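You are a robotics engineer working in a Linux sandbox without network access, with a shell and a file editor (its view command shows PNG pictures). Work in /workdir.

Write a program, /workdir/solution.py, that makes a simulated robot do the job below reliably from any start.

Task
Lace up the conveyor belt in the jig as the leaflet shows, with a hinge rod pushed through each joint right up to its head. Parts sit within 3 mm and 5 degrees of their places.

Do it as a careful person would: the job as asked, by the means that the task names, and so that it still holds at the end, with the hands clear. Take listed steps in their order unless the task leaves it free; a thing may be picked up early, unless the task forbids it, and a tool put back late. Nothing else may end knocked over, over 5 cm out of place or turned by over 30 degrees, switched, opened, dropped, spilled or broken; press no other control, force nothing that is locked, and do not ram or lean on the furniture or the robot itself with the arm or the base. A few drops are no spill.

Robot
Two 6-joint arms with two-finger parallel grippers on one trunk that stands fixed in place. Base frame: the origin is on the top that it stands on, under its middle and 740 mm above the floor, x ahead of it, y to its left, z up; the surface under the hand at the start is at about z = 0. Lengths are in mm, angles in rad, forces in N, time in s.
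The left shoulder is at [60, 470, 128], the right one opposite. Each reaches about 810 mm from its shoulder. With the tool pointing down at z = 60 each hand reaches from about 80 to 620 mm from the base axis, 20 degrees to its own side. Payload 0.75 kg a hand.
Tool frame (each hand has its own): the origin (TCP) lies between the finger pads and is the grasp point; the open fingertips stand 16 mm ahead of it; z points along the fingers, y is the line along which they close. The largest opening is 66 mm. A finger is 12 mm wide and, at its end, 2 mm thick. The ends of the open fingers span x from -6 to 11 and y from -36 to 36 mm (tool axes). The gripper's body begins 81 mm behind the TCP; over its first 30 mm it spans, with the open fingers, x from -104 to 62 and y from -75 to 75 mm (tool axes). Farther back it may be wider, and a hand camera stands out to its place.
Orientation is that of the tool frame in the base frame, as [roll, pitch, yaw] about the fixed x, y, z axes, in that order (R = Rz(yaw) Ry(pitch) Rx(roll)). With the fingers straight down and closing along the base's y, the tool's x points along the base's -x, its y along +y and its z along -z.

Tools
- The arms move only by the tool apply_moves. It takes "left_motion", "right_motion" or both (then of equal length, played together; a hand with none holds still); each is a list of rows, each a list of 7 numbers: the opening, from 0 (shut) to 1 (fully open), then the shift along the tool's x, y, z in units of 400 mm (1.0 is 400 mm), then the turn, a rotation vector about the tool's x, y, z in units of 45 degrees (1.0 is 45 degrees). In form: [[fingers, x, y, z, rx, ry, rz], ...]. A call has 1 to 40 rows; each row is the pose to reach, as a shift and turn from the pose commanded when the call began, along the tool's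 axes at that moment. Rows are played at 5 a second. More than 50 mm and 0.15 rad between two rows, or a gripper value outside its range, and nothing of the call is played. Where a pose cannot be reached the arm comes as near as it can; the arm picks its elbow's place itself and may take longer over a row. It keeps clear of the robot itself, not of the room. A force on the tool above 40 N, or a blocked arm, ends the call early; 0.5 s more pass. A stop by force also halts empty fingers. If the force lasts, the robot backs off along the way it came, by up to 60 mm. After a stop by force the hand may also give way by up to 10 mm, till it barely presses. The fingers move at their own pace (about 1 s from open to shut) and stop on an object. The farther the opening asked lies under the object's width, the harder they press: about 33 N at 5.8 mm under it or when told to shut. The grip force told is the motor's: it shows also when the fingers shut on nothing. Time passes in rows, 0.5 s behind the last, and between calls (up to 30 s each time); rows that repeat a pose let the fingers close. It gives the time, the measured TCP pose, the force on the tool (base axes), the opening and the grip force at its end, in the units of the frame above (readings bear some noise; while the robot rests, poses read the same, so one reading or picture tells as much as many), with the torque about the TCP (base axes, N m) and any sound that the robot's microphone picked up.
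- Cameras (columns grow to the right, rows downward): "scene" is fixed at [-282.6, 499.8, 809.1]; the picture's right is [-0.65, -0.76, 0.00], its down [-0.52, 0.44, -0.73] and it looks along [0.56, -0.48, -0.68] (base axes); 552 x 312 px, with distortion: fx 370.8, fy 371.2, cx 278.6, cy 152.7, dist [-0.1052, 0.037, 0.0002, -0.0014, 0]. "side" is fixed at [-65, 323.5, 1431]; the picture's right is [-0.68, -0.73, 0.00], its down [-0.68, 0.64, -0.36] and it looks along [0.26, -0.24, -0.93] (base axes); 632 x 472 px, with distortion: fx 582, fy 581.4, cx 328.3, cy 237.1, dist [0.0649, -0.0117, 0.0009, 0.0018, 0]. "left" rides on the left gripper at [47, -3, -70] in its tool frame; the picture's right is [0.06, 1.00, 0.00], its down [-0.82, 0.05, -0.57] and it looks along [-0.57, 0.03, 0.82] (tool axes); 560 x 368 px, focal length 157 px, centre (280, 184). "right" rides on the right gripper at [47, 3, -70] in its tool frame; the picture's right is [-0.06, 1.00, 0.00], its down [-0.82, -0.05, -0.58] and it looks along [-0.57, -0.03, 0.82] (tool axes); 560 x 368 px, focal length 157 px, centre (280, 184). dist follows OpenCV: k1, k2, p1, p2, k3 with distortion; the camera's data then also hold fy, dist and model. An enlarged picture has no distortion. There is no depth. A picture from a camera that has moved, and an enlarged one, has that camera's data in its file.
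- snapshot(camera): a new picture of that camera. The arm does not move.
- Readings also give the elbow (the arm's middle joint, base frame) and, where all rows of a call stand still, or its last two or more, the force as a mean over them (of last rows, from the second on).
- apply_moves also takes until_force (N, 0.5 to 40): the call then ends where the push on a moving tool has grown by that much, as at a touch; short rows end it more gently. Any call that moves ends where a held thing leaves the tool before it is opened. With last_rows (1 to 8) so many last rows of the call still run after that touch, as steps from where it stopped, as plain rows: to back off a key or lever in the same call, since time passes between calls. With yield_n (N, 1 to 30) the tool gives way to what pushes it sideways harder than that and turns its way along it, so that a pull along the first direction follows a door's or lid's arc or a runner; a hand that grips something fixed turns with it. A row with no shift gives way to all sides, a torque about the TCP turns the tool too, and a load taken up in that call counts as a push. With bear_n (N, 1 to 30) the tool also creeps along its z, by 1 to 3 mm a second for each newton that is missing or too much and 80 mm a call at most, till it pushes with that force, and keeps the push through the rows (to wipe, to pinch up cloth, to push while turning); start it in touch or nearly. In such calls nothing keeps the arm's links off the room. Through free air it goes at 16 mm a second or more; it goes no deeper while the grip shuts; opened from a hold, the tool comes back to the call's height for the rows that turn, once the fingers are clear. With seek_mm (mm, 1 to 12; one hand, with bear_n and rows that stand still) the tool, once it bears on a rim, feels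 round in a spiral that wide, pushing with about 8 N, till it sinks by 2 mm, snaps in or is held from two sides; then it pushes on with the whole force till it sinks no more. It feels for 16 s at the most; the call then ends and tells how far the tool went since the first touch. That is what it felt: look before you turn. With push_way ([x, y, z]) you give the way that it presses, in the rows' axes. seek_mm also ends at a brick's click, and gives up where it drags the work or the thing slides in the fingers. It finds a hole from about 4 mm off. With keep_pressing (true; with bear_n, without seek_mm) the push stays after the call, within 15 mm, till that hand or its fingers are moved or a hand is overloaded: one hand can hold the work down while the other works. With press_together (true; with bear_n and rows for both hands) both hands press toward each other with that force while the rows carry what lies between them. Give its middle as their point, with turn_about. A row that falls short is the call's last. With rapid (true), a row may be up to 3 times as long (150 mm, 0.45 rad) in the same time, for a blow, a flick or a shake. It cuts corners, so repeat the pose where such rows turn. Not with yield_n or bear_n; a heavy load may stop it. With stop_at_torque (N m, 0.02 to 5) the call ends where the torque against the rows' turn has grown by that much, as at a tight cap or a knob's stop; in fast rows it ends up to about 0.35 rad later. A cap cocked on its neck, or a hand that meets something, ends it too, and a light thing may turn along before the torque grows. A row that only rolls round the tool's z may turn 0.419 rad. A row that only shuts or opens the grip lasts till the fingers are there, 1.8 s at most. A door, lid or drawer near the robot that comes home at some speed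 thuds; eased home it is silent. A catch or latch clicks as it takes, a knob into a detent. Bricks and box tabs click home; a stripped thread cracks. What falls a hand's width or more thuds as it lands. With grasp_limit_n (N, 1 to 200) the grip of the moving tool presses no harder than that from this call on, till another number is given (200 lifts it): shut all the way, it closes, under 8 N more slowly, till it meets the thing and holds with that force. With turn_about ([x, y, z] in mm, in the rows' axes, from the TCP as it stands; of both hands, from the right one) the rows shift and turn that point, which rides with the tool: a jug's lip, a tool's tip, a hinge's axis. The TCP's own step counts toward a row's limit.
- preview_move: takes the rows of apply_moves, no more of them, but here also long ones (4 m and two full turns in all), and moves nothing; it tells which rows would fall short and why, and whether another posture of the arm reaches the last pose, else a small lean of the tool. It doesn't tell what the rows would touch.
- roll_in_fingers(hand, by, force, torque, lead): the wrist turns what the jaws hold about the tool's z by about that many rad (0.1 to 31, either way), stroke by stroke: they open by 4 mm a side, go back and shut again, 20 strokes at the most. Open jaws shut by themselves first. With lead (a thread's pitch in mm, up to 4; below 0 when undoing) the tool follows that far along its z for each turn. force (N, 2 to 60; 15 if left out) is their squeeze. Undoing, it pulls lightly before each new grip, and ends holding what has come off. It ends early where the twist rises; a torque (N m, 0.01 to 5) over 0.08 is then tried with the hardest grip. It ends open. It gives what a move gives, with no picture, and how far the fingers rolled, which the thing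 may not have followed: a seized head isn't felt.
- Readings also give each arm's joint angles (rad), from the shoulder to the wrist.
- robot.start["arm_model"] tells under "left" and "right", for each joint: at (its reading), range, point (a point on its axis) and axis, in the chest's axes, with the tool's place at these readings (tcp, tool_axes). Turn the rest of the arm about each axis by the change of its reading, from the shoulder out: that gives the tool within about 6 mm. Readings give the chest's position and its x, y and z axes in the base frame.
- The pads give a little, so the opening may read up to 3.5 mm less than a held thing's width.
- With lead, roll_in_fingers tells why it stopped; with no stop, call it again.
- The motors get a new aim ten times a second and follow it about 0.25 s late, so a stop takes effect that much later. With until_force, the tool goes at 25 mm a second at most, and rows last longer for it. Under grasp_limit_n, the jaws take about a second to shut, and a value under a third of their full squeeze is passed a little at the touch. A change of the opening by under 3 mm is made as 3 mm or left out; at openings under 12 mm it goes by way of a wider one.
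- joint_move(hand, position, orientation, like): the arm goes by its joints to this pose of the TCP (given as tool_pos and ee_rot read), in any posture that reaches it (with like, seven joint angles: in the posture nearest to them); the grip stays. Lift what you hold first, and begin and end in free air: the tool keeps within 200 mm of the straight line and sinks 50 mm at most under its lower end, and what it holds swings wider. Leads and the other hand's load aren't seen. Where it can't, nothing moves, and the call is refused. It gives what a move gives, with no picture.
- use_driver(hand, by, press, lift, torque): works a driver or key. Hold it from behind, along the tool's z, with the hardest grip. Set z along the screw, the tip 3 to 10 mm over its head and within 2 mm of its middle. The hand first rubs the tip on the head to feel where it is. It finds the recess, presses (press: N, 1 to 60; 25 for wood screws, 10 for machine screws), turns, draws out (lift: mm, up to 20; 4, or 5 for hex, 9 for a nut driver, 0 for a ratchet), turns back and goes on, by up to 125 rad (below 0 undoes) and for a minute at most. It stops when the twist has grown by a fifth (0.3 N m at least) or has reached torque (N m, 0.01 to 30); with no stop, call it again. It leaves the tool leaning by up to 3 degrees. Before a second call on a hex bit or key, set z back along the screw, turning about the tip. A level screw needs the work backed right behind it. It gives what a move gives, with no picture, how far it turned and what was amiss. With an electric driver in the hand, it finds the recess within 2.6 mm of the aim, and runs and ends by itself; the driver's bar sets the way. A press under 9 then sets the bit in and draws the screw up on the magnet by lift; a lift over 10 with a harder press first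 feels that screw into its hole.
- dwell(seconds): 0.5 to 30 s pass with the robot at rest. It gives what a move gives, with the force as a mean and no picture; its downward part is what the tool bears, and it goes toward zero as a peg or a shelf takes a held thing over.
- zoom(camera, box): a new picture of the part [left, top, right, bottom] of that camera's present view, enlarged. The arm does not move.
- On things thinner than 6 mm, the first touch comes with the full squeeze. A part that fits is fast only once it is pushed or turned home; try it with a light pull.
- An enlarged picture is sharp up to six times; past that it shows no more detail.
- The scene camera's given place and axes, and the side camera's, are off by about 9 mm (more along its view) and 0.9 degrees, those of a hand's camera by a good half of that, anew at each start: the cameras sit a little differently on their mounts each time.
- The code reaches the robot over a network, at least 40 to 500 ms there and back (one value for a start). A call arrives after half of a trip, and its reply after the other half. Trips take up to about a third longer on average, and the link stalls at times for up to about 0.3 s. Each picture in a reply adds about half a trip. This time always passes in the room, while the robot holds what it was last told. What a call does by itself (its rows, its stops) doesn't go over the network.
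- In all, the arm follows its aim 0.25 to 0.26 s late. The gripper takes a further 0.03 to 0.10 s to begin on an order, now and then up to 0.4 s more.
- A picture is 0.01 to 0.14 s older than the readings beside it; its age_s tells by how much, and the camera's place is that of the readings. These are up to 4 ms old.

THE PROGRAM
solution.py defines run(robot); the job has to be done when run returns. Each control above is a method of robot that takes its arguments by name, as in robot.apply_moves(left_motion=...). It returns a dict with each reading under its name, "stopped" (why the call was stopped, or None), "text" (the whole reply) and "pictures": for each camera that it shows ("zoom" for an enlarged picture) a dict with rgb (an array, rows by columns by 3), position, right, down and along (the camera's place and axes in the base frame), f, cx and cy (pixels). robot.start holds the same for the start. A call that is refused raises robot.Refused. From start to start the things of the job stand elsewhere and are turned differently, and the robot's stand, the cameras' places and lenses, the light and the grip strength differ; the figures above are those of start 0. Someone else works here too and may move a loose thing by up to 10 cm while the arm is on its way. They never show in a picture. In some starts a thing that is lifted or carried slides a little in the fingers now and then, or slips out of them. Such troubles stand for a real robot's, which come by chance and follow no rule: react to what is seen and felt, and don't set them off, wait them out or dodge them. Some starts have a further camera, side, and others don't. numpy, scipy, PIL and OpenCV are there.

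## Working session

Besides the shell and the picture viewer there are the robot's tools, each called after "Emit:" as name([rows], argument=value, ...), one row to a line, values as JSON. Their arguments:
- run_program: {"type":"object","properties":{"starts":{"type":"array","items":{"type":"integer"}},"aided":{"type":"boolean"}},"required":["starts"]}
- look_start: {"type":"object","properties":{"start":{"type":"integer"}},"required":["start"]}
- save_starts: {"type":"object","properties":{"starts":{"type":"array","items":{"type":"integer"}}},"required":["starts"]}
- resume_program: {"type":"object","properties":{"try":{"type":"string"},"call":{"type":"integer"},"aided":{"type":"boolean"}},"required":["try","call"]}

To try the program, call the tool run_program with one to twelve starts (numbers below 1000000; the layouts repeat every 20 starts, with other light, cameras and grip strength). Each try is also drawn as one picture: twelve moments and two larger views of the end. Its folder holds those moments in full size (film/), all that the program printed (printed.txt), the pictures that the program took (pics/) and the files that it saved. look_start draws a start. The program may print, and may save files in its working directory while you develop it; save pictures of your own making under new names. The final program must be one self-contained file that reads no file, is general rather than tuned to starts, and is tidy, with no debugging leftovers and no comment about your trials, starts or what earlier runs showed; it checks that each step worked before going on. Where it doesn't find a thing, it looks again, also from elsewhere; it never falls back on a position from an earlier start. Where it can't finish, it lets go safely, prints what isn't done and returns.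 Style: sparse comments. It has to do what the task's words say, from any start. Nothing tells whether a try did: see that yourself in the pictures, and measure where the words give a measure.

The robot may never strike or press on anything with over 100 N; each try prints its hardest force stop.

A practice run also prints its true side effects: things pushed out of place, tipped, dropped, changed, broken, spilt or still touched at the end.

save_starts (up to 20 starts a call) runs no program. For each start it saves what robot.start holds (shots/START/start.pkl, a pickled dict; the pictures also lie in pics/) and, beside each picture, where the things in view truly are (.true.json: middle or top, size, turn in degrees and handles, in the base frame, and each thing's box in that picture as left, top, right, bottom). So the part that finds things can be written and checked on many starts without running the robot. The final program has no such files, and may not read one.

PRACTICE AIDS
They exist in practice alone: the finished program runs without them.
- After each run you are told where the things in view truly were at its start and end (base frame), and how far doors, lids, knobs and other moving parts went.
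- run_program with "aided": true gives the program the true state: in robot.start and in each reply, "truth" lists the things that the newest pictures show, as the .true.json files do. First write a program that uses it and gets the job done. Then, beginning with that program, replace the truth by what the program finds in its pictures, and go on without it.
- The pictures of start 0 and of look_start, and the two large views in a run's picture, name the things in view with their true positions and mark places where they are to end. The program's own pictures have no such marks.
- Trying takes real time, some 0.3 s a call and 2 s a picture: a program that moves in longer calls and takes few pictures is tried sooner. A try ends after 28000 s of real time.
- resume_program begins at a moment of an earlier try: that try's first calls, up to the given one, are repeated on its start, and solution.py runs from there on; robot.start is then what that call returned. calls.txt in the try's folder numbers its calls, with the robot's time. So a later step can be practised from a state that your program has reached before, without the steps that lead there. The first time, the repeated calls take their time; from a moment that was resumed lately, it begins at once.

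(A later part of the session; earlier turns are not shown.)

```bash
cd /workdir; cat src/e_job.py
```

```text
# ---------------------------------------------------------------- the job

VIEWPOINTS = {"right": [(320, -400, 260, 90), (320, -210, 240, 90), (250, -330, 230, 130), (400, -300, 230, 50),
                        (330, -120, 200, 90), (200, -250, 240, 90), (400, -450, 220, 90)],
              "left": [(300, 400, 260, -90), (300, 220, 260, -90), (330, 20, 170, -180), (420, 300, 230, 0),
                       (230, 250, 230, -170), (440, 250, 220, -90), (170, 170, 240, -90), (330, 480, 230, -40)]}
LOOK_AROUND = [(0, 0, 130, 0), (0, 0, 170, 0.9), (0, 0, 170, -0.9), (-70, 70, 170, 0), (-70, -70, 170, 0),
               (80, 0, 170, 0), (0, 0, 220, 1.6), (0, 0, 220, -1.6)]
KNUCKLE_COSTS = {9.5: 0, -28.5: 4, 47.5: 5}
LEAN_COSTS = {15: 0, 24: 3, 8: 4, 0: 8, 33: 8}
ROD_GRIP = fingers_at(ROD_GRIP_AT, 0, -4, 0, 0.17)
HOPELESS = 150.0


def knuckle_grip(y, lean, heading=np.pi):
    """Tool pose in a module's frame, astride the near knuckle at y and leaning outward by so many degrees."""
    lean = np.radians(lean)
    return shift(-22, y, 8) @ turn(1, -lean) @ fingers_at(0, 0, -4 - 3 * np.sin(lean) ** 2, heading)


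def strain(*margins):
    """A cost that grows steeply as margins run out."""
    return np.sum(20 * np.exp(np.minimum(-np.array(margins) / 4, 20)) + 0.15 * np.maximum(25 - np.array(margins), 0))


class Job:
    def __init__(self, robot):
        self.robot, self.world = robot, Map()
        self.arms = {side: Arm(robot, self.world, side) for side in SIDES}
        self.belt, self.done, self.tried = {}, set(), []

    # ------------------------------------------------------------ getting about

    def travel(self, arm, goal):
        """Goes to a pose low over whatever lies between, turning where there is room."""
        world, here, body, terrain = self.world, arm.tool(), arm.body(), self.world.terrain()
        routes, options = [[goal]], []
        for x, y in ((270, 230), (330, 330), (220, 130)):
            hub = [shift(x - T[0, 3], y * SIDES[arm.side] - T[1, 3]) @ T for T in (here, goal)]
            routes += [[hub[0], goal], [hub[1], goal], [*hub, goal]]
        for route in routes:
            path = arm.path(route, 22)
            floor = 38 if arm.held else 65
            heights = np.array([T[2, 3] + world.rise(apply(T, body), terrain, floor) for T in path])
            apart = np.maximum(abs(np.subtract.outer(*[np.arange(len(path))] * 2)) - 1, 0)
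            path = [shift(z=z - T[2, 3]) @ T for z, T in zip((heights - 10 * apart).max(1), path)]
            gaps = [min(world.gap(apply(T, body), []), arm.slack(T) + 8) for T in path]
            options.append((min(gaps) - min(12, gaps[0], gaps[-1]) + 0.01 * np.mean(np.minimum(gaps, 30)), path))
            if options[-1][0] > -1:
                break
        say('route', np.round([o[0] for o in options], 1))  #D
        arm.move(*max(options, key=lambda o: o[0])[1], goal, pace=25)

    def park(self, arm):
        s = SIDES[arm.side]
        if arm.tool()[1, 3] * s < 370 or arm.tool()[2, 3] < 200:
            self.travel(arm, fingers_at(300, 400 * s, 260, -s * np.pi / 2, -0.17))

    def use(self, side):
        for arm in self.arms.values():
            if arm.side != side:
                self.park(arm)
        return self.arms[side]

    # ------------------------------------------------------------ looking

    def look(self, arm, find=(), around=None, scale=1.0, hold=True):
        view, world = arm.picture(around, scale), self.world
        if arm.held:
            if hold:
                arm.check_hold(view)
            arm.mask_held(view)
        for thing in sorted(world.things, key=lambda t: norm(world.relative(view, t)[:3, 3])):
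            world.track(view, thing)
        if "blue" in find:
            world.discover_modules(view)
        if "white" in find:
            world.discover_rods(view)
        shown(self, view)  #D
        return view

    def loose(self, *kinds):
        return [t for t in self.world.things if t.kind in kinds and t.slot is None]

    def member(self, k):
        return self.belt[k] if k else self.world.jig

    def slot(self, k):
        return self.world.pose(self.member(k - 1)) @ shift(-PITCH)

    def bore(self, k):
        return self.world.pose(self.member(k - 1)) @ BORE

    def tour(self, side):
        """Takes the open hand to one viewpoint after another."""
        for x, y, z, heading in VIEWPOINTS[side]:
            arm = self.use(side)
            arm.opening = OPEN
            self.travel(arm, fingers_at(x, y, z, np.radians(heading), -0.2))
            yield arm

    def search(self, side, enough, at_least=0):
        if not self.arms[side].held and (at_least or not enough()):
            for n, arm in enumerate(self.tour(side), 1):
                self.look(arm, find=("blue", "white") if side == "right" else ("blue",))
                if n >= at_least and enough():
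                    break
        return enough()

    def survey(self):
        for arm in self.arms.values():
            arm.synchronise()
        for side, arm in self.arms.items():
            if not (arm.calibrate() or any(arm.calibrate() for _ in self.tour(side))):
                raise Setback(f"the {side} camera cannot make out its fingers")
        self.search("right", lambda: len(self.loose("rod")) >= 5, 2)
        self.search("left", lambda: self.world.jig and len(self.loose("flat")) > 2 and len(self.loose("flight")) > 1, 3)
        say('map', *[f'{t.kind}{desc(self.world.pose(t))[[0, 1, 5]].round()}{t.fin:.0f}' for t in self.world.things])  #D
        if not self.world.jig:
            raise Setback("the jig was not found")

    def look_for(self, arm, colour, place):
        """Looks round a place for a part that fell or vanished there."""
        known, heading = list(self.world.things), heading_of(arm.tool())
        self.world.falls.append(place)
        arm.move(shift(z=max(1, 120 - arm.tool()[2, 3])) @ arm.tool(), pace=15)
        arm.opening = OPEN
        for x, y, z, spin in LOOK_AROUND:
            wish = flat(*place[:2], 0, heading + spin) @ fingers_at(20 + x, y, z, 0)
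            outward = wrist_of(wish, arm.side)[:2]
            nearer = (shift(*-back * outward / norm(outward)) @ wish for back in (0, 35, 70, 105))
            goal = next((T for T in nearer if min(arm.slack(T), self.world.gap(apply(T, arm.body()), [])) > 0), None)
            if goal is not None:
                self.travel(arm, goal)
                self.look(arm, find=(colour,))
                if any(thing not in known for thing in self.world.things):
                    say('found', *[f'{t.kind}{desc(self.world.pose(t)).round()}' for t in self.world.things if t not in known])  #D
                    return

    def confirm(self, arm, thing):
        world, kind, known = self.world, thing.kind, list(self.world.things)
        view = self.look(arm, find=("blue",) * (kind != "rod"))
        if thing.seen is not view:
            doubtful = [t for t in world.things if t is thing or t.kind == kind == "rod" and t.seen is not view]
            world.things = [t for t in world.things if t not in doubtful]
            if all(t in known for t in world.things):
                self.look_for(arm, thing.colour, world.middle(thing))
            raise Setback("the part is no longer where it was")
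        if thing.kind != kind:
            raise Setback("the module is of the other kind")
        if kind == "rod" and world.reverse(view, thing):
            raise Setback("the rod lies the other way round")

    def reach_for(self, arm, thing, grip):
        """Comes down on a thing in steps, with a look after each; aslant if a fin leans over the grip."""
        def above(z):
            T = self.world.pose(thing)
            up = T[2, :3] * [thing.kind != "flight" or T[2, 0] * grip[0, 3] > 0, 1, 1]
            return T @ shift(*z * up / norm(up)) @ grip

        for side in (45, -45, 0) if thing.fallen else (0,):
            if not side or arm.slack(above(62) @ shift(y=side)) > 0:
                self.travel(arm, above(62) @ shift(y=side))
                self.confirm(arm, thing)
        arm.move(above(22), pace=10)
        self.confirm(arm, thing)
        for _ in range(2):
            arm.move(above(8), pace=5)
            arm.move(above(0), pace=4, learn=0.3)
            self.confirm(arm, thing)
            say('pick err', (inv(above(0)) @ arm.tool())[:3, 3], desc(self.world.pose(thing)))  #D
            if norm(arm.tool()[:3, 3] - above(0)[:3, 3]) < 3:
                return
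        raise Setback("the hand did not come down on the part")

    # ------------------------------------------------------------ modules

    def strain_in_jig(self, arm, k, grip):
        poses, terrain = [self.slot(k) @ shift(x, 0, z) @ grip for x, z in ((3, 0), (-31, 3))], self.world.terrain()
        return strain(min(map(arm.slack, poses)), min(self.world.gap(apply(T, PALM), terrain) for T in poses))

    def grips(self, module, arms, costs):
        """Ways to take a module, each with its cost; costs gives that of the grip itself, for an arm."""
        terrain = self.world.terrain(module)
        for (arm, *style), cost in costs.items():
            for flip in (np.eye(4), HALF_TURN):
                T = self.world.pose(module) @ flip @ knuckle_grip(*style)
                if arm in arms and T[2, 2] < -0.4 and arm.slack(T) > -6 and (style[1] or module.kind == "flat"):
                    margins = (min(arm.slack(T), arm.slack(shift(z=60) @ T) + 8), apply(T, PALM)[:, 2].min() - 6,
                               self.world.gap(apply(T, hand_points(36)), terrain))
                    again = sum(a == b for old in self.tried for a, b in zip(old, (arm, *style)))
                    yield cost + strain(*margins) + 3 * again, module, arm, flip, style

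    def choose_grip(self, modules, k, kind):
        """A grip that serves in the jig as well; failing that, one with which the module can be laid out better."""
        arms, options = [arm for arm in self.arms.values() if not arm.held], []
        direct = {(arm, y, lean): a + b + 4 * (arm.side == "right") + self.strain_in_jig(arm, k, knuckle_grip(y, lean))
                  for arm, (y, a), (lean, b) in product(arms, KNUCKLE_COSTS.items(), LEAN_COSTS.items())}
        for module in modules:
            if module.kind == kind and self.world.pose(module)[2, 2] > 0.75:
                options += self.grips(module, arms, direct)
        if min((o[0] for o in options), default=np.inf) > 50:
            aside = {(arm, y, lean, heading): 50 + a + 0.4 * abs(lean - 15) + 10 * (arm.side == "right")
                     for arm, (y, a) in product(arms, KNUCKLE_COSTS.items())
                     for lean, heading in product(range(0, 181, 10), (np.pi, 0))}
            for module in modules:
                options += self.grips(module, arms, aside)
        best = min(options, key=lambda o: o[0], default=[np.inf])
        if best[0] > HOPELESS + 50:
            raise Setback("no module can be taken safely")
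        say('grip', best[2].side, desc(self.world.pose(best[1]) @ best[3]).round(), best[4], f'cost {best[0]:.0f}')  #D
        return best[1:]

    def pick_module(self, k, kind):
        world = self.world
        if not any(self.search(side, lambda: self.loose(kind)) for side in ("left", "right")):
            raise Setback(f"no {kind} module was found")
        in_the_way = [module for module in self.loose("flat", "flight") if world.on_jig(module)]
        module, arm, flip, style = self.choose_grip(in_the_way or self.loose(kind), k, kind)
        self.tried.append((arm, *style))
        self.use(arm.side).opening = 36
        self.reach_for(arm, module, flip @ knuckle_grip(*style))
        arm.grasp(module, world.pose(module) @ flip, 14, 20)
        self.draw_clear(arm)
        arm.move(shift(z=30) @ arm.tool(), pace=8)
        return arm

    def draw_clear(self, arm):
        """Slides the held module out from the jig, under whose rim it may lie."""
        J = self.world.pose(self.world.jig)
        points = apply(inv(J) @ arm.tool() @ arm.hold, SLAB)
        low = points[points[:, 2] < -9]
        moves = (far * way for far in range(0, 60, 4) for way in np.array([[0, 1, 0], [0, -1, 0], [-1, 0, 0]]))
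        clear = (move for move in moves if not len(low) or box_gap(low + move, [-237, -82, -60], [55, 89, 60]) > 8)
        move = next(clear, np.zeros(3))
        if move.any():
            say('draw clear', move)  #D
            arm.move(shift(*J[:3, :3] @ move + [0, 0, 1]) @ arm.tool(), pace=4, learn=0)

    def place_module(self, arm, k):
        """Sets the held module on the plate and slides it along the fence into mesh."""
        world, module, last = self.world, arm.held, self.member(k - 1)

        def at(x, y, z):
            return self.slot(k) @ shift(x, y, z) @ inv(arm.hold)

        def offset():
            return twist(inv(self.slot(k)) @ arm.tool() @ arm.hold) * [1, 1, 1, 57.3, 57.3, 57.3]  #D
            return (inv(self.slot(k)) @ arm.tool() @ arm.hold)[:3, 3]

        for x, z in ((-28, 29), (-17, 38), (-24, 70)):
            self.travel(arm, at(x, -4, z))
            if self.look(arm) is last.seen:
                break
            say('hover, unseen', offset())  #D
            world.loosen(last, spread((2, 2, 0.1), (0, 0, 0.015)))
        else:
            raise Setback("the end of the belt cannot be made out")
        say('hover', offset())  #D
        arm.move(at(-29, -4, 24), at(-31, -3, 6), pace=8)
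        self.look(arm)
        arm.move(at(-25, -0.5, 3), pace=3)
        self.look(arm)
        say('seen', offset())  #D
        y = 2.0
        for wiggle in (-2.5, 3, -4, 4.5, 0):
            arm.move(at(-20, y, 1), at(-10, y, 0), pace=2.5, learn=0)
            say('slide', f'{y:.1f}', offset())  #D
            y = min(y, offset()[1] + 0.7)
            arm.move(at(-4, y, 0), pace=2.5, learn=0)
            say('slide on', offset())  #D
            if offset()[0] > -13:
                break
            y = np.clip(offset()[1] + wiggle, -5, 5)
            arm.move(at(-26, y - 2, 2), pace=4, learn=0)
        else:
            raise Setback("the knuckles did not mesh")
        arm.move(at(3, y, 0), pace=2.5, learn=0)
        say('slide home', offset())  #D
        arm.release(32)
        module.slot, module.fallen, self.belt[k] = k, False, module
        world.things.append(module)
        self.expect_in_place(k)
        arm.move(shift(-1, 0, 20) @ arm.tool(), pace=8, learn=0.3)

    def expect_in_place(self, k):
        doubt = spread((3, 1.5, 0.2), (0.003, 0.003, 0.03))
        self.world.put(self.belt[k], self.slot(k), doubt, beside=self.member(k - 1))

    def gape(self, k):
        """How far joint k stands open at its wider end; infinite if it is out of mesh."""
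        x, y, _, _, _, yaw = twist(inv(self.slot(k)) @ self.world.pose(self.belt[k]))
        say('joint', k, np.round([x, y, np.degrees(yaw)], 1))  #D
        return HALF_LENGTH * abs(yaw) - x if x > -13 and abs(y) < 4.5 and abs(yaw) < 0.13 else np.inf
< truncated lines 297-305 >
...lt[len(self.belt)]
        for x, z in ((8, 70), (-7, 95), (-22, 120)):
            arm.opening = 32
            self.travel(arm, self.behind_belt(arm, self.slot(last.slot), x, z))
            if self.look(arm) is last.seen:
                return True
            self.world.loosen(last, spread((5, 3, 0), (0, 0, 0.05)))
        return False

    def shove(self, arm, T, gap):
        """Pushes the last module, which stands so far short of T, a little past there."""
        arm.opening = 0
        arm.move(*(self.behind_belt(arm, T, -gap - 7, z) for z in (25, 0)), pace=8)
        arm.move(self.behind_belt(arm, T, 9), pace=3, learn=0)
        say('shove', (inv(self.behind_belt(arm, T, 0)) @ arm.tool())[:3, 3], REPLIES[-1][2][arm.side + '_ft_force'])  #D
        arm.move(self.behind_belt(arm, T, -4), pace=4, learn=0)

    def close_up(self, arm):
        """Checks the joints that have no rod yet, and pushes them shut from behind if they gape."""
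        last = len(self.belt)
        joints_left = [k for k in sorted(self.belt) if not self.member(k - 1).pinned]
        for _ in range(5):
            seen = self.sight_last(arm)
            gapes = {k: self.gape(k) if seen or k < last else np.inf for k in joints_left}
            gap = max(gapes.values())
            if gap < 1.8:
                return
            if gap == np.inf:
                for k in range(max(gapes, key=gapes.get), last + 1):
                    self.belt.pop(k).slot = None
                    self.done.discard(("module", k))
                raise Setback("a module does not lie in its place")
            self.shove(arm, self.slot(last), gap)
            for k in joints_left:
                self.expect_in_place(k)
        raise Setback("the joints do not close")

    def take_up_slack(self):
        """The hinges have play, which adds up along the belt; a belt that has crept out is pushed together."""
        arm, count = self.use("left"), len(self.belt)
        if not self.sight_last(arm):
            raise Setback("the end of the belt cannot be made out")
        T = self.world.pose(self.belt[count])
        stretch = -(inv(self.world.pose(self.world.jig)) @ T)[0, 3] - PITCH * count
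        say('stretch', f'{-stretch:.1f}')  #D
        if stretch > 0:
            self.shove(arm, T @ shift(1), 1)

    def set_aside(self, arm):
        """Lays the held module on a free spot of the table, as nearly upright as the hand allows."""
        world, module, terrain, options = self.world, arm.held, self.world.terrain(), []
        palm = apply(inv(arm.hold), PALM)
        roll = next((r for r in np.arange(0, 2.1, 0.1) if apply(resting(module.kind, r), palm)[:, 2].min() > 12), 0)
        rest, origin = resting(module.kind, roll), arm.origin[:2, 3]
        for spot in [origin] + [np.array(p) for p in product(range(130, 480, 40), range(0, 450, 40))]:
            if world.gap(np.r_[spot, 8][None], terrain) > 30:
                for yaw in heading_of(arm.origin) + np.radians(np.arange(0, 360, 30)):
                    T = flat(*spot, 0, yaw) @ rest @ inv(arm.hold)
                    if arm.slack(T) > 0:
                        margins = (arm.slack(T), world.gap(apply(T, hand_points(36)), terrain),
                                   world.gap(apply(flat(*spot, 0, yaw), SLAB), terrain) - 8 - 20 * roll)
                        awkward = 0.03 * (norm(spot - origin) + 1.5 * norm(spot - [300, 230])) + 4 * abs(np.sin(yaw))
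                        options.append((strain(*margins) + awkward, T))
        if not options:
            raise Setback("there is no free spot for the module")
        goal = min(options, key=lambda o: o[0])[1]
        say('aside', np.degrees(roll), desc(goal @ arm.hold).round())  #D
        self.lay_down(arm, goal)
        if roll > 0.15:
            world.things.remove(module)
            self.look_for(arm, "blue", world.middle(module))

    def lay_down(self, arm, goal):
        thing = arm.held
        self.travel(arm, shift(z=40) @ goal)
        self.look(arm, hold=False)
        arm.move(shift(z=10) @ goal, pace=8)
        arm.move(shift(z=0.5) @ goal, pace=4, learn=0)
        self.world.put(thing, goal @ arm.hold, spread((5, 5, 0.3), (0.003, 0.003, 0.05)))
        self.world.things.append(thing)
        arm.release(34)
        back = arm.tool() @ shift(z=-15)
        arm.move(back, shift(z=35) @ back, pace=8)

    def add_module(self, k):
        kind = "flight" if k in FLIGHT_SLOTS else "flat"
        arm = next((arm for arm in self.arms.values() if arm.held and arm.held.kind != "rod"), None)
        if k not in self.belt:
            arm = self.use((arm or self.pick_module(k, kind)).side)
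            self.look(arm)
            grip = inv(arm.hold)
            askew = grip[0, 0] < 0.75 or abs(grip[1, 1]) < 0.993 or self.strain_in_jig(arm, k, grip) > HOPELESS / 2
            if askew or arm.held.kind != kind or any(map(self.world.on_jig, self.loose("flat", "flight"))):
                self.set_aside(arm)
                raise Setback("the module had to be laid aside first")
            self.place_module(arm, k)
        self.close_up(arm or self.use("left"))

    # ------------------------------------------------------------ rods

    def in_bore(self, k, T):
        x, y, z = apply(inv(self.bore(k)) @ T, [ROD_LENGTH, 0, 0])
        return x > 0 and np.hypot(y, z) < 6

    def tip(self, arm, k):
        """Where the held rod's tip is, in the frame of bore k."""
        return apply(inv(self.bore(k)) @ arm.tool() @ arm.hold, [ROD_LENGTH, 0, 0])

    def tip_at(self, arm, k, x, y=0.0, z=0.0):
        return self.bore(k) @ shift(x - ROD_LENGTH, y, z) @ inv(arm.hold)

    def pick_rod(self, arm, k):
        world, options = self.world, []
        if not self.search("right", lambda: self.loose("rod")):
            raise Setback("no rod was found")
        started = [rod for rod in self.loose("rod") if self.in_bore(k, world.pose(rod))]
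        for rod, roll in product(started or self.loose("rod"), np.arange(-4, 5) * 0.18):
            T = world.pose(rod) @ turn(0, roll) @ ROD_GRIP
            margins = arm.slack(T) - 3, world.gap(apply(T, hand_points(30)), world.terrain(rod))
            detour = abs(apply(inv(self.bore(k)), world.middle(rod))[1])
            cost = strain(*margins) + (20 + 200 * (T[2, 3] < 27)) * abs(roll)
            if cost < HOPELESS:
                in_the_way = rod.fallen and world.on_jig(rod)
                options.append((cost + 0.02 * detour + 12 * rod.approaches - 60 * in_the_way, rod, roll))
        if not options:
            world.things = [thing for thing in world.things if thing not in self.loose("rod")]
            raise Setback("no rod can be taken safely")
        _, rod, roll = min(options, key=lambda o: o[0])
        rod.approaches += 1
        say('rod', desc(world.pose(rod)).round(), roll, f'cost {_:.0f}')  #D
        arm.opening = 30
        self.reach_for(arm, rod, turn(0, roll) @ ROD_GRIP)
        arm.grasp(rod, world.pose(rod) @ turn(0, roll), 2, 7)
        if not started:
            arm.move(shift(z=20) @ arm.tool(), pace=8)

    def start_rod(self, arm, k):
        """Steers the held rod's tip into the bore, watching both through the slit between the fingers."""
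        at, module = partial(self.tip_at, arm, k), self.member(k - 1)

        def sight():
            return self.look(arm, around=apply(arm.hold, [55, 0, 0]), scale=2.5)

        self.travel(arm, at(160, 0, 66))
        self.look(arm, hold=False)
        if self.gape(k) > 3:
            self.done.discard(("module", len(self.belt)))
            raise Setback("the joint is not closed")
        arm.move(at(-10, 0, 66), at(-10, 0, 22), pace=20)
        sight()
        say('tip', self.tip(arm, k))  #D
        for _ in range(4):
            arm.move(at(-42, 0, 12), at(-30, 0, 5), pace=6)
            if not self.world.sight_bore(sight(), module):
                raise Setback("the bore cannot be made out")
            say('bore', self.tip(arm, k))  #D
            for x, z in ((-22, 2), (-15, 0.5), (-9, 0)):
                arm.move(at(x, 0, z), pace=3)
            self.world.sight_bore(sight(), module)
            say('aimed', self.tip(arm, k))  #D
            if norm(self.tip(arm, k)[1:]) < 3:
                arm.move(at(-3), pace=3)
                arm.move(at(8), pace=3, learn=0)
                say('first', self.tip(arm, k), REPLIES[-1][2]['right_ft_force'])  #D
            if self.tip(arm, k)[0] > 4.5:
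                arm.move(at(22), pace=5, learn=0)
                view = arm.picture(apply(arm.hold, [55, 0, 0]), 2.5)
                shown(self, view)  #D
                if view.threaded(inv(self.world.camera(view)) @ self.bore(k)):
                    return
                arm.move(at(-10), pace=5, learn=0)
            say('REAIM')  #D
        arm.move(at(-25, 0, 5), pace=6, learn=0)
        raise Setback("the rod's tip did not find the bore")

    def feed_rod(self, arm, k):
        """Feeds the held rod in as far as the fingers can go, wiggling it where it sticks."""
        def depth():
            return self.tip(arm, k)[0]

        at, rod = partial(self.tip_at, arm, k), arm.held
        try:
            for x in (x for x in (24, 43, 62, 81, 100, 117) if x > depth() + 6):
                for y, z in ((0, 0), (1, 1.5), (-1.5, 0.5), (2.5, 0.5), (0, -1.5), (0, 2.5)):
                    arm.move(at(x, y, z + 0.017 * x), pace=5, learn=0)
                    say('in', x, y, z, f'{depth():.1f}', REPLIES[-1][2]['right_ft_force'], (inv(at(x)) @ arm.tool())[:3, 3], apply(inv(self.bore(k)) @ arm.tool() @ arm.hold, [15, 0, 0])[1:])  #D
                    if depth() > x - 5:
                        break
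                    arm.move(at(depth() - 6), pace=4, learn=0)
                else:
                    raise Setback("the rod did not go in")
        except Setback:
            if not arm.dropped():
                arm.move(at(-25), pace=6, learn=0)
            else:
                self.world.put(rod, self.bore(k) @ shift(depth() - ROD_LENGTH), spread((6, 1, 3), (0.001, 0.025, 0.01)))
                self.world.things.append(rod)
                rod.fallen = False
                arm.release(26)
            raise
        arm.release(26)
        self.member(k - 1).pinned = True
        arm.move(shift(z=25) @ arm.tool(), pace=8, learn=0.3)

    def seat_rod(self, arm, k):
        """Pushes the rod home with shut fingers until its head is seen to touch the belt."""
        def behind(gap, z=0.0):
            return self.bore(k) @ fingers_at(-HEAD - 5 - gap, aside, z - 2, 0, 0.17)

        for press, allowed in ((5, 0.8), (8, 1.0), (5, 1.0), (11, 1.3), (5, 1.3), (None, 1.6)):
            for member in self.belt.values():
                self.world.loosen(member, spread((0.7, 0.7, 0.05), (0, 0, 0.005)))
            arm.opening = 0
            self.travel(arm, self.bore(k) @ fingers_at(25, 0, 62, 0, 0.05))
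            view = self.look(arm, around=(inv(arm.tool()) @ self.bore(k))[:3, 3], scale=2.2)
            gap, aside = view.head(inv(self.world.camera(view)) @ self.bore(k)) or (np.inf, 0)
            shown(self, view); say('gap', gap)  #D
            if gap < allowed:
                return
            if press is None:
                raise Setback("the rod is not seen to be in up to its head")
            gap = gap if gap < 12 else 42
            arm.move(behind(gap + 22, 62), behind(gap + 22, 3), pace=12)
            for back in (gap + 13, gap + 5, 3, -press):
                arm.move(behind(back), pace=4, learn=0.7 * (back > gap + 3))
                say('push', round(back), (inv(behind(back)) @ arm.tool())[:3, 3], REPLIES[-1][2]['right_ft_force'])  #D
            arm.move(behind(10), behind(10, 35), pace=7, learn=0)

    def add_rod(self, k):
        arm = self.use("right")
        if not self.member(k - 1).pinned:
            if not arm.held:
                self.pick_rod(arm, k)
            if not self.in_bore(k, arm.tool() @ arm.hold):
                self.start_rod(arm, k)
            self.feed_rod(arm, k)
        self.seat_rod(arm, k)

    # ------------------------------------------------------------ the whole

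    def advance(self, count):
        """Does the leaflet's first steps, as far as they are not done or have come undone."""
        for what, k in LEAFLET[:count]:
            if (what, k) not in self.done:
                (self.add_module if what == "module" else self.add_rod)(k)
                self.done.add((what, k))
                self.tried.clear()

    def finish(self):
        """Later steps may have jogged the belt, so it is pushed together and each head is checked again."""
        self.advance(len(LEAFLET))
        self.take_up_slack()
        for k in sorted(self.belt):
            self.done.remove(("rod", k))
            self.add_rod(k)
            self.done.add(("rod", k))

    def recover(self, patience=2):
        """Gets the hands clear after a setback. A part is laid down once its grip has failed too often."""
        for arm in self.arms.values():
            thing, dropped = arm.held, arm.dropped()
            if dropped:
                place, arm.held, self.tried = apply(arm.tool() @ arm.hold, thing.middle), None, self.tried[:-1]
            if arm.tool()[2, 3] < 110:
                arm.move(shift(z=40) @ arm.tool(), pace=10)
            arm.synchronise()
            arm.failures += 1
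            if dropped:
                self.look_for(arm, thing.colour, place)
            elif thing and arm.failures > patience and thing.kind == "rod":
                self.lay_down(self.use(arm.side), arm.origin @ inv(arm.hold))
            elif thing and arm.failures > patience:
                self.set_aside(self.use(arm.side))
            if thing and not arm.held and self.belt and not self.member(len(self.belt) - 1).pinned:
                self.done.discard(("module", len(self.belt)))

    def attempt(self, action, *args):
        for tries in range(14):
            try:
                if tries:
                    self.recover()
                action(*args)
                return True
            except (Setback, self.robot.Refused, ValueError) as trouble:
                print(f"Setback: {trouble}")
                say('SETBACK', action.__name__, args, trouble, traceback.format_exc() * isinstance(trouble, ValueError))  #D
        return False

    def leave(self):
        self.recover(patience=0)
        for arm in self.arms.values():
            arm.opening = OPEN
            self.park(arm)


def run(robot):
    job = Job(robot)
    laced = job.attempt(job.survey) and all(job.attempt(job.advance, count + 1) for count in range(len(LEAFLET)))
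    checked = laced and job.attempt(job.finish)
    clear = job.attempt(job.leave)
    missing = [f"{what} {k}" for what, k in LEAFLET if (what, k) not in job.done]
    missing += [name for name, done in (("the last check", checked), ("clearing the hands", clear)) if not done]
    print("Not done: " + ", ".join(missing) if missing else "The belt is laced.")
```

```bash
cd /workdir; cat src/c_map.py
```

```text
# ---------------------------------------------------------------- the map

LYING = {"blue": spread((40, 40, 0.3), (0.003, 0.003, 0.2)), "white": spread((30, 30, 0.3), (0.001, 0.004, 0.1))}
FALLEN = {"blue": spread(8, 0.12), "white": spread((15, 15, 10), (0.001, 0.1, 0.1))}
JOINT_OFFSET = np.array([.025, .04, .04, .06, .06, .05])
JOINT_DRIFT = np.array([.005, .009, .009, .010, .010, .010])


def ridges(white, cell):
    brush = cv2.getStructuringElement(cv2.MORPH_ELLIPSE, (int(7.5 / cell) * 2 + 1,) * 2)
    return np.clip(cv2.morphologyEx(np.log(cv2.blur(white, (3, 3)) + 10), cv2.MORPH_TOPHAT, brush) / 0.15, 0, 1)


def resting(kind, roll, pitch=0.0):
    """The pose of a module that is rolled about its length and touches the ground."""
    T = turn(0, pitch) @ turn(1, roll) @ shift(z=-THICK / 2)
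    return shift(z=-apply(T, np.vstack(SHAPES[kind]))[:, 2].min()) @ T


class Thing:
    def __init__(self, kind, block=None, fallen=False):
        self.kind, self.block, self.fallen, self.base = kind, block, fallen, np.eye(4)
        self.slot, self.fin, self.seen, self.pinned, self.approaches = None, 0.0, None, False, 0
        self.colour, self.middle = ("white", [ROD_LENGTH / 2, 0, 0]) if kind == "rod" else ("blue", [0, 0, THICK / 2])

    @property
    def parts(self):
        return SHAPES[self.kind]

    @property
    def hull(self):
        """A flat module is given room for a fin until it has been seen to have none."""
        return HULLS["flight" if self.kind == "flat" and self.slot is None and self.fin > -10 else self.kind]


class Map:
    """A Kalman filter over the things' poses and the errors of the arms' joint readings."""

    def __init__(self):
        self.x, self.P = np.zeros(0), np.zeros((0, 0))
        self.things, self.jig, self.falls = [], None, []

    def block(self, variances):
        n = len(self.x)
        self.x, self.P = np.r_[self.x, np.zeros(len(variances))], np.pad(self.P, (0, len(variances)))
        self.P[n:, n:] = np.diag(variances)
        return np.arange(n, len(self.x))

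    def put(self, thing, T, S, beside=None):
        """Sets a thing's pose; beside another thing, it shares that one's error."""
        b = thing.block
        thing.base, self.x[b], self.P[b], self.P[:, b] = T, 0, 0, 0
        if beside:
            A = inv(self.pose(beside)) @ T
            J = np.transpose([twist(inv(A) @ step(e) @ A) for e in 1e-5 * np.eye(6)]) / 1e-5
            self.P[b] = J @ self.P[beside.block]
            self.P[:, b] = self.P[:, beside.block] @ J.T
        self.loosen(thing, S)

    def loosen(self, thing, S):
        self.P[np.ix_(thing.block, thing.block)] += S

    def drift(self, block, travel):
        keep = np.exp(-0.02 - travel / 1.5)
        self.x[block] *= keep
        self.P[block] *= keep
        self.P[:, block] *= keep
        self.P[block, block] += JOINT_DRIFT ** 2 * (1 - keep ** 2)

    def pose(self, thing):
        return thing.base @ step(self.x[thing.block])

    def middle(self, thing):
        return apply(self.pose(thing), thing.middle)

    def camera(self, view):
        return view.arm.tool(view.q) @ view.arm.mount

    def relative(self, view, thing):
        return inv(self.camera(view)) @ self.pose(thing)

    def floor_at(self, p):
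        x, y, _ = apply(inv(self.pose(self.jig)), p) if self.jig else (np.inf, 0, 0)
        return PLATE_Z if -237 < x < 55 and -82 < y < 88 else 0.0

    def on_jig(self, thing):
        return any(p[2] > PLATE_Z - 4 and self.floor_at(p) for p in apply(self.pose(thing), thing.hull[0][::3]))

    def near_fall(self, p):
        return any(norm(p[:2] - place[:2]) < 200 for place in self.falls)

    # ------------------------------------------------------------ room

    def terrain(self, skip=None):
        """Boxes that stand on the table and cover what lies on it, each with the base frame in its own."""
        boxes = []
        for thing in self.things:
            if thing is not skip:
                T = self.pose(thing)
                level = inv(flat(T[0, 3], T[1, 3], 0, yaw_of(T) if thing.kind == "rod" else heading_of(T)))
                for points in (apply(level @ T, part) for part in thing.hull):
                    boxes.append((level, np.r_[points.min(0)[:2], -30], points.max(0)))
        if self.jig:
            J = inv(self.pose(self.jig))
            boxes += [(J, [-237, 76.5, -60], [55, 89, 15]), (J, [0, -72, -60], [55, 72, 23])]
            if skip is None or apply(self.pose(skip), skip.hull[0])[:, 2].min() < PLATE_Z - 4:
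                boxes.append((J, [-237, -82, -60], [55, 89, 1]))
        return boxes

    def backdrop_gap(self, points):
        """Room before the leaflet and the wall. Their places are only known roughly, so it counts for less."""
        if not self.jig:
            return np.inf
        points = apply(inv(self.pose(self.jig)), points)
        leaflet = box_gap(apply(inv(shift(55, 0, -PLATE_Z) @ turn(1, 0.47)), points), [0, -350, 0], [200, 195, 300])
        return 8 + 0.3 * min(leaflet, 250 - points[:, 0].max())

    def gap(self, points, terrain):
        return min(self.backdrop_gap(points), body_gap(points) + 8,
                   *(box_gap(apply(frame, points), low, high) for frame, low, high in terrain))

    @staticmethod
    def rise(points, terrain, floor):
        """How far points have to be lifted to pass over everything."""
        lifts = [0.0, floor - points[:, 2].min()]
        for frame, low, high in terrain:
            local = apply(frame, points)
            over = np.all((local > np.subtract(low, 16)) & (local < np.add(high, 16)), axis=1)
            lifts.append(high[2] + 13 - local[over, 2].min(initial=np.inf))
        return max(lifts)

    # ------------------------------------------------------------ measuring

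    def linearise(self, view, thing):
        M, H = self.relative(view, thing), np.zeros((6, len(self.x)))
        back = inv(M)
        for i in np.r_[view.arm.offset, thing.block]:
            self.x[i] += 1e-5
            H[:, i] = twist(back @ self.relative(view, thing)) / 1e-5
            self.x[i] -= 1e-5
        H[:, view.arm.wander] = H[:, view.arm.offset]
        return M, H

    def blocked(self, view, thing, T):
        """What may hide the outline of a thing at T, or has its colour."""
        mask, eye = view.hidden.copy(), inv(self.camera(view))
        for other in self.things:
            if other is not thing and other.kind != "rod":
                parts = [FIN] * (other.kind == "flight") if thing.fallen and thing.kind == "rod" else other.parts
                view.paint(eye @ self.pose(other), parts, mask)
            if other.pinned:
                view.paint(eye @ self.pose(other) @ BORE, [barrel((-HEAD - 1, 5.5), (0, 5.5))], mask)
        if thing.kind == "end":
            view.paint(eye @ T, [CLAMP] + FENCE, mask)
        elif self.jig and not (thing.fallen and apply(T, thing.hull[0])[:, 2].max() > PLATE_Z + 3):
            view.paint(eye @ self.pose(self.jig), [CLAMP] + FENCE + PLATE * bool(T[2, 3] < PLATE_Z - 3), mask)
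        return cv2.dilate(mask, np.ones((3, 3)))

    def measure(self, view, thing, start=None):
        M, H = self.linearise(view, thing)
        view.floor = spread(0.1 + 0.001 * norm(M[:3, 3]), 0.003)
        S = H @ self.P @ H.T + view.floor
        blocked = self.blocked(view, thing, self.pose(thing))
        reach = np.clip(2.5 * np.sqrt(np.trace(S[:3, :3])) * view.f[0] / norm(M[:3, 3]) / np.sqrt(view.scale), 5, 10)
        reaches = (5, 4, 3, 2) if start is not None else (reach, reach, 4, 3, 2)
        return Fit(view, lambda M: view.outline(M, thing.parts, blocked), thing.colour, M, S, start, reaches)

    def fuse(self, view, thing, fit):
        soften = inv(np.eye(6) + fit.A @ view.floor)
        A, g, x0 = soften @ fit.A, soften @ fit.g, self.x.copy()
        for _ in range(3):
            M, H = self.linearise(view, thing)
            gain = self.P @ H.T @ inv(np.eye(6) + A @ H @ self.P @ H.T)
            self.x = x0 + gain @ (g - A @ (twist(inv(fit.M) @ M) + H @ (x0 - self.x)))
        self.P -= gain @ A @ H @ self.P
        self.P = (self.P + self.P.T) / 2
        thing.seen = view
        self.tell_kind(view, thing, fit.M)

    def sight_bore(self, view, module):
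        """Takes the mouth of a module's bore as a measurement across the line of sight."""
        M = self.relative(view, module)
        found = view.mouth(M @ BORE)
        if found is None:
            return False
        M = M @ BORE @ shift(0, *found) @ inv(BORE)
        across = np.linalg.svd([inv(M)[:3, 3] - BORE[:3, 3]])[2][1:]
        J = np.c_[across, np.cross(BORE[:3, 3], across)] / 0.3
        view.floor = spread(0.1, 0.001)
        self.fuse(view, module, SimpleNamespace(M=M, A=J.T @ J, g=np.zeros(6)))
        MARKS.append(view.pixels(apply(M @ BORE, barrel((0, 3.6)))))  #D
        return True

    def tell_kind(self, view, thing, M):
        """Counts the pixels that speak for and against a fin on a loose module."""
        if thing.kind not in ("flat", "flight") or thing.slot is not None:
            return
        body = cv2.dilate(view.paint(M, SHAPES["flat"]), np.ones((4, 4))) | self.blocked(view, thing, self.pose(thing))
        fin = (cv2.erode(view.paint(M, [FIN]), np.ones((3, 3))) > 0) & (body == 0)
        votes = np.where(view.blue[fin] > BLUE, 1, -1 * (view.light[fin] > 40)).sum() / view.scale ** 2
        thing.fin = np.clip(thing.fin + votes, -60, 60)
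        if abs(thing.fin) > 15:
            thing.kind = "flight" if thing.fin > 0 else "flat"

    def reverse(self, view, rod):
        """Turns a rod end for end in the map if its outline fits clearly better so."""
        M, blocked = self.relative(view, rod), self.blocked(view, rod, self.pose(rod))
        outline = partial(view.outline, parts=rod.parts, blocked=blocked)
        same, other = (Fit(view, outline, "white", start, spread((3, 1, 0.3), 0.004)) for start in (M, M @ END_FOR_END))
        say(f'way {same.share:.2f}/{same.count:.0f} {other.share:.2f}/{other.count:.0f}')  #D
        if other.share < same.share + 0.05 or other.count < max(same.count, 25):
            return False
        say('REVERSED', desc(self.pose(rod)).round())  #D
        self.put(rod, self.pose(rod) @ END_FOR_END, (FALLEN if rod.fallen else LYING)["white"])
        return True

    def exposed(self, view, thing, M=None):
        """The share of a thing's points that lie in the picture and not behind the fingers."""
        points = apply(self.relative(view, thing) if M is None else M, np.vstack(thing.parts))
        uv = view.pixels(points)
        u, v = uv[view.inside(uv) & (points[:, 2] > 5)].astype(int).T
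        return np.sum(view.hidden[v, u] == 0) / len(points)

    def track(self, view, thing):
        far = norm(self.relative(view, thing)[:3, 3]) > 520
        if far or self.exposed(view, thing) < (0.25 if thing.slot is None else 0.1):
            return
        fit = self.measure(view, thing)
        if fit.share and not (fit.share > 0.75 and fit.surprise < 5):
            start = self.match(view, thing, self.pose(thing), 22, np.radians([-6, -3, 0, 3, 6]))[1]
            fit = self.measure(view, thing, inv(self.camera(view)) @ start)
        if fit.share > 0.62 and fit.count > 10 and fit.surprise < 6:
            self.fuse(view, thing, fit)
        elif fit.count > 25 and fit.surprise < 3 and abs(thing.fin) <= 15:
            self.tell_kind(view, thing, fit.M)

    # ------------------------------------------------------------ finding

    def match(self, view, thing, T, radius, turns):
        """Template search over places near T, in the picture as laid flat on the plane of the thing."""
        C, cell, middle = self.camera(view), 1.0 if thing.kind == "rod" else 2.5, apply(T, thing.middle)
        half, margin, z = int(100 / cell), int(radius / cell), middle[2]
        where = view.ground(inv(C), middle, half + margin, cell, z)
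        if thing.kind == "rod":
            evidence = 2 * ridges(sample(view.white, where), cell) - 1
        else:
            evidence = np.clip((sample(view.blue, where) - BLUE) * 6, -1, 1)
        taken = view.hidden if thing.kind == "end" else self.blocked(view, thing, T)
        evidence *= sample(1 - taken.astype(np.float32), where, cv2.BORDER_CONSTANT)
        best = (-1.0, T)
        for angle in turns:
            turned = shift(*middle) @ turn(2, angle) @ shift(*-middle) @ T
            shape = np.zeros((2 * half + 1, 2 * half + 1), np.float32)
            for part, value in [(p, 1) for p in thing.parts] + [(CLAMP, 0)] * (thing.kind == "end"):
                rays = apply(turned, part) - C[:3, 3]
                cast = C[:2, 3] + rays[:, :2] * (z - C[2, 3]) / np.minimum(rays[:, 2:], -1)
                corners = np.round(((cast - middle[:2]) / cell + half) * 16).astype(np.int32)
                cv2.fillConvexPoly(shape, cv2.convexHull(corners), value, shift=4)
            template = (1.5 * shape - 0.5 * cv2.dilate(shape, np.ones((7, 7)))) / max(shape.sum(), 1) ** 0.5
            _, score, _, (i, j) = cv2.minMaxLoc(cv2.matchTemplate(evidence, template, cv2.TM_CCORR))
            if score > best[0]:
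                best = (score, shift((i - margin) * cell, (j - margin) * cell) @ turned)
        return best

    def adopt(self, view, kind, T, fallen=False):
        """Takes a thing at T into the map if the picture bears it out."""
        thing = Thing(kind, self.block(np.zeros(6)), fallen)
        self.put(thing, T, (FALLEN if fallen else LYING)[thing.colour])
        fit = self.measure(view, thing, self.relative(view, thing))
        if (fit.share < (0.82 if kind == "rod" and not fallen else 0.75) or fit.count < (12 if kind == "end" else 20)
                or fit.surprise > 5 or self.exposed(view, thing, fit.M) < 0.6):
            self.x, self.P = self.x[:-6], self.P[:-6, :-6]
            return False
        self.fuse(view, thing, fit)
        self.things = [t for t in self.things if t.slot is not None or t.colour != thing.colour or t.seen is view
                       or norm(self.middle(t) - self.middle(thing)) > (18 if kind == "rod" else 40)]
        self.things.append(thing)
        if kind == "end":
            self.jig, thing.slot = thing, 0
        return True

    def fresh_patch(self, view, tried):
        """The nearest blue patch that nothing in the map explains: its pixels, place and area."""
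        C, known, patches = self.camera(view), view.hidden | tried, []
        for thing in self.things:
            if thing.kind != "rod" and (thing.seen is view or thing.slot is not None):
                view.paint(self.relative(view, thing), thing.parts, known)
        fresh = (view.blue > BLUE) & (cv2.dilate(known, np.ones((7, 7))) == 0)
        count, labels, stats, centres = cv2.connectedComponentsWithStats(fresh.astype(np.uint8))
        for k in range(1, count):
            ray = C[:3, :3] @ np.r_[(centres[k] - view.centre) / view.f, 1]
            depth = (10 - C[2, 3]) / min(ray[2], -1e-3)
            p = C[:3, 3] + depth * ray
            area = stats[k, cv2.CC_STAT_AREA] * (depth / view.f[0]) ** 2
            if area > 1000 and -ray[2] > 0.6 * norm(ray) and -100 < p[0] < 720 and abs(p[1]) < 600:
                patches.append((depth * norm(ray), k, p, area))
        if patches:
            _, k, p, area = min(patches)
            return labels == k, p, area

    def discover_modules(self, view):
        tried = view.blank()
        for _ in range(10):
            patch = self.fresh_patch(view, tried)
            if patch is None:
                return
            pixels, p, area = patch
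            options = []
            for kind in ("flat", "flight") + ("end",) * (self.jig is None):
                turns = np.radians(np.arange(-40, 41, 5) if kind == "end" else np.arange(0, 180, 7.5))
                T = flat(p[0], p[1], PLATE_Z if kind == "end" else self.floor_at(p), 0)
                options.append((*self.match(view, Thing(kind), T, 50 if area < 12000 else 110, turns), kind))
            options.sort(key=lambda o: -o[0])
            if self.near_fall(p):
                found = self.adopt(view, *self.fallen_module(view, options[0][1]), fallen=True)
            else:
                found = any(self.adopt(view, kind, T) for _, T, kind in options[:2])
            if not found:
                tried[pixels] = 1

    def fallen_module(self, view, level):
        """The kind and pose of a module near a level guess, which may lean, stand on edge or lie on its back."""
        C, options, fits = self.camera(view), [], []
        turns = np.radians([a + b for a in (0, 180) for b in (-14, -7, 0, 7, 14)])
        for kind, roll, pitch in product(("flat", "flight"), np.radians(np.arange(0, 181, 30)), (0, 0.24, -0.24)):
            if kind == "flat" or roll < 2.2:
                thing = Thing(kind, fallen=True)
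                options.append((*self.match(view, thing, level @ resting(kind, roll, pitch), 40, turns), thing))
        for _, T, thing in sorted(options, key=lambda o: -o[0])[:10]:
            blocked = self.blocked(view, thing, T)
            fit = Fit(view, lambda M: view.outline(M, thing.parts, blocked), "blue", inv(C) @ T, spread(12, 0.2),
                      reaches=(8, 6, 4, 3, 2))
            fits.append((fit.count * fit.share ** 3, thing.kind, C @ fit.M))
            say('   fallen', thing.kind, desc(T).round(), desc(C @ fit.M).round(), f'{_:.1f} {fit.share:.2f} {fit.count:.0f}')  #D
        return max(fits, key=lambda f: f[0])[1:]

    def discover_rods(self, view):
        C, half, cell = self.camera(view), 170, 1.5
        middle = C[:3, 3] + 0.25 * (C[2, 3] - RACK_Z) * C[:3, 2]
        where = view.ground(inv(C), middle, half, cell, RACK_Z)
        known = view.hidden.copy()
        for thing in self.things:
            if thing.kind == "rod" and thing.seen is view:
                view.paint(self.relative(view, thing), thing.parts, known)
        free = sample(1 - cv2.dilate(known, np.ones((5, 5))).astype(np.float32), where, cv2.BORDER_CONSTANT)
        evidence = ridges(sample(view.white, where), cell) * free
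        score, angles = np.zeros_like(evidence), np.zeros_like(evidence)
        for angle in np.arange(0, 180, 2.0):
            warp = cv2.getRotationMatrix2D((half, half), angle, 1)
            level = cv2.warpAffine(evidence, warp, evidence.shape)
            line, longer = (cv2.blur(level, (n, 3), borderType=cv2.BORDER_CONSTANT) for n in (101, 131))
            line -= 0.6 * (131 * longer - 101 * line) / 30 + (np.roll(line, 6, 0) + np.roll(line, -6, 0)) / 2
            line = cv2.warpAffine(line, warp, evidence.shape, flags=cv2.INTER_LINEAR | cv2.WARP_INVERSE_MAP)
            angles[line > score], score = angle, np.maximum(score, line)
        found = []
        while score.max() > 0.45 and len(found) < 8:
            at = np.array(cv2.minMaxLoc(score)[3])
            angle = np.radians(angles[at[1], at[0]])
            found.append(view.rod_along(inv(C) @ flat(*middle[:2] + (at - half) * cell, RACK_Z, angle)))
            ends = at + np.outer([80, -80], [np.cos(angle), np.sin(angle)])
            cv2.line(score, *map(tuple, ends.astype(int).tolist()), 0, 14)
        for ends in (ends for ends in found if ends is not None):
            C = self.camera(view)
            rays = ends @ C[:3, :3].T
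            rays *= (RACK_Z - C[2, 3]) / rays[:, 2:]
            fallen = self.near_fall(C[:3, 3] + rays.mean(0))
            head, tip = C[:3, 3] + rays * (ROD_LENGTH / norm(rays[1] - rays[0]) if fallen else 1)
            T = flat(*(head + tip) / 2, np.arctan2(*(tip - head)[1::-1])) @ shift(-ROD_LENGTH / 2)
            if -15 < T[2, 3] < 70:
                self.adopt(view, "rod", T, fallen)
```

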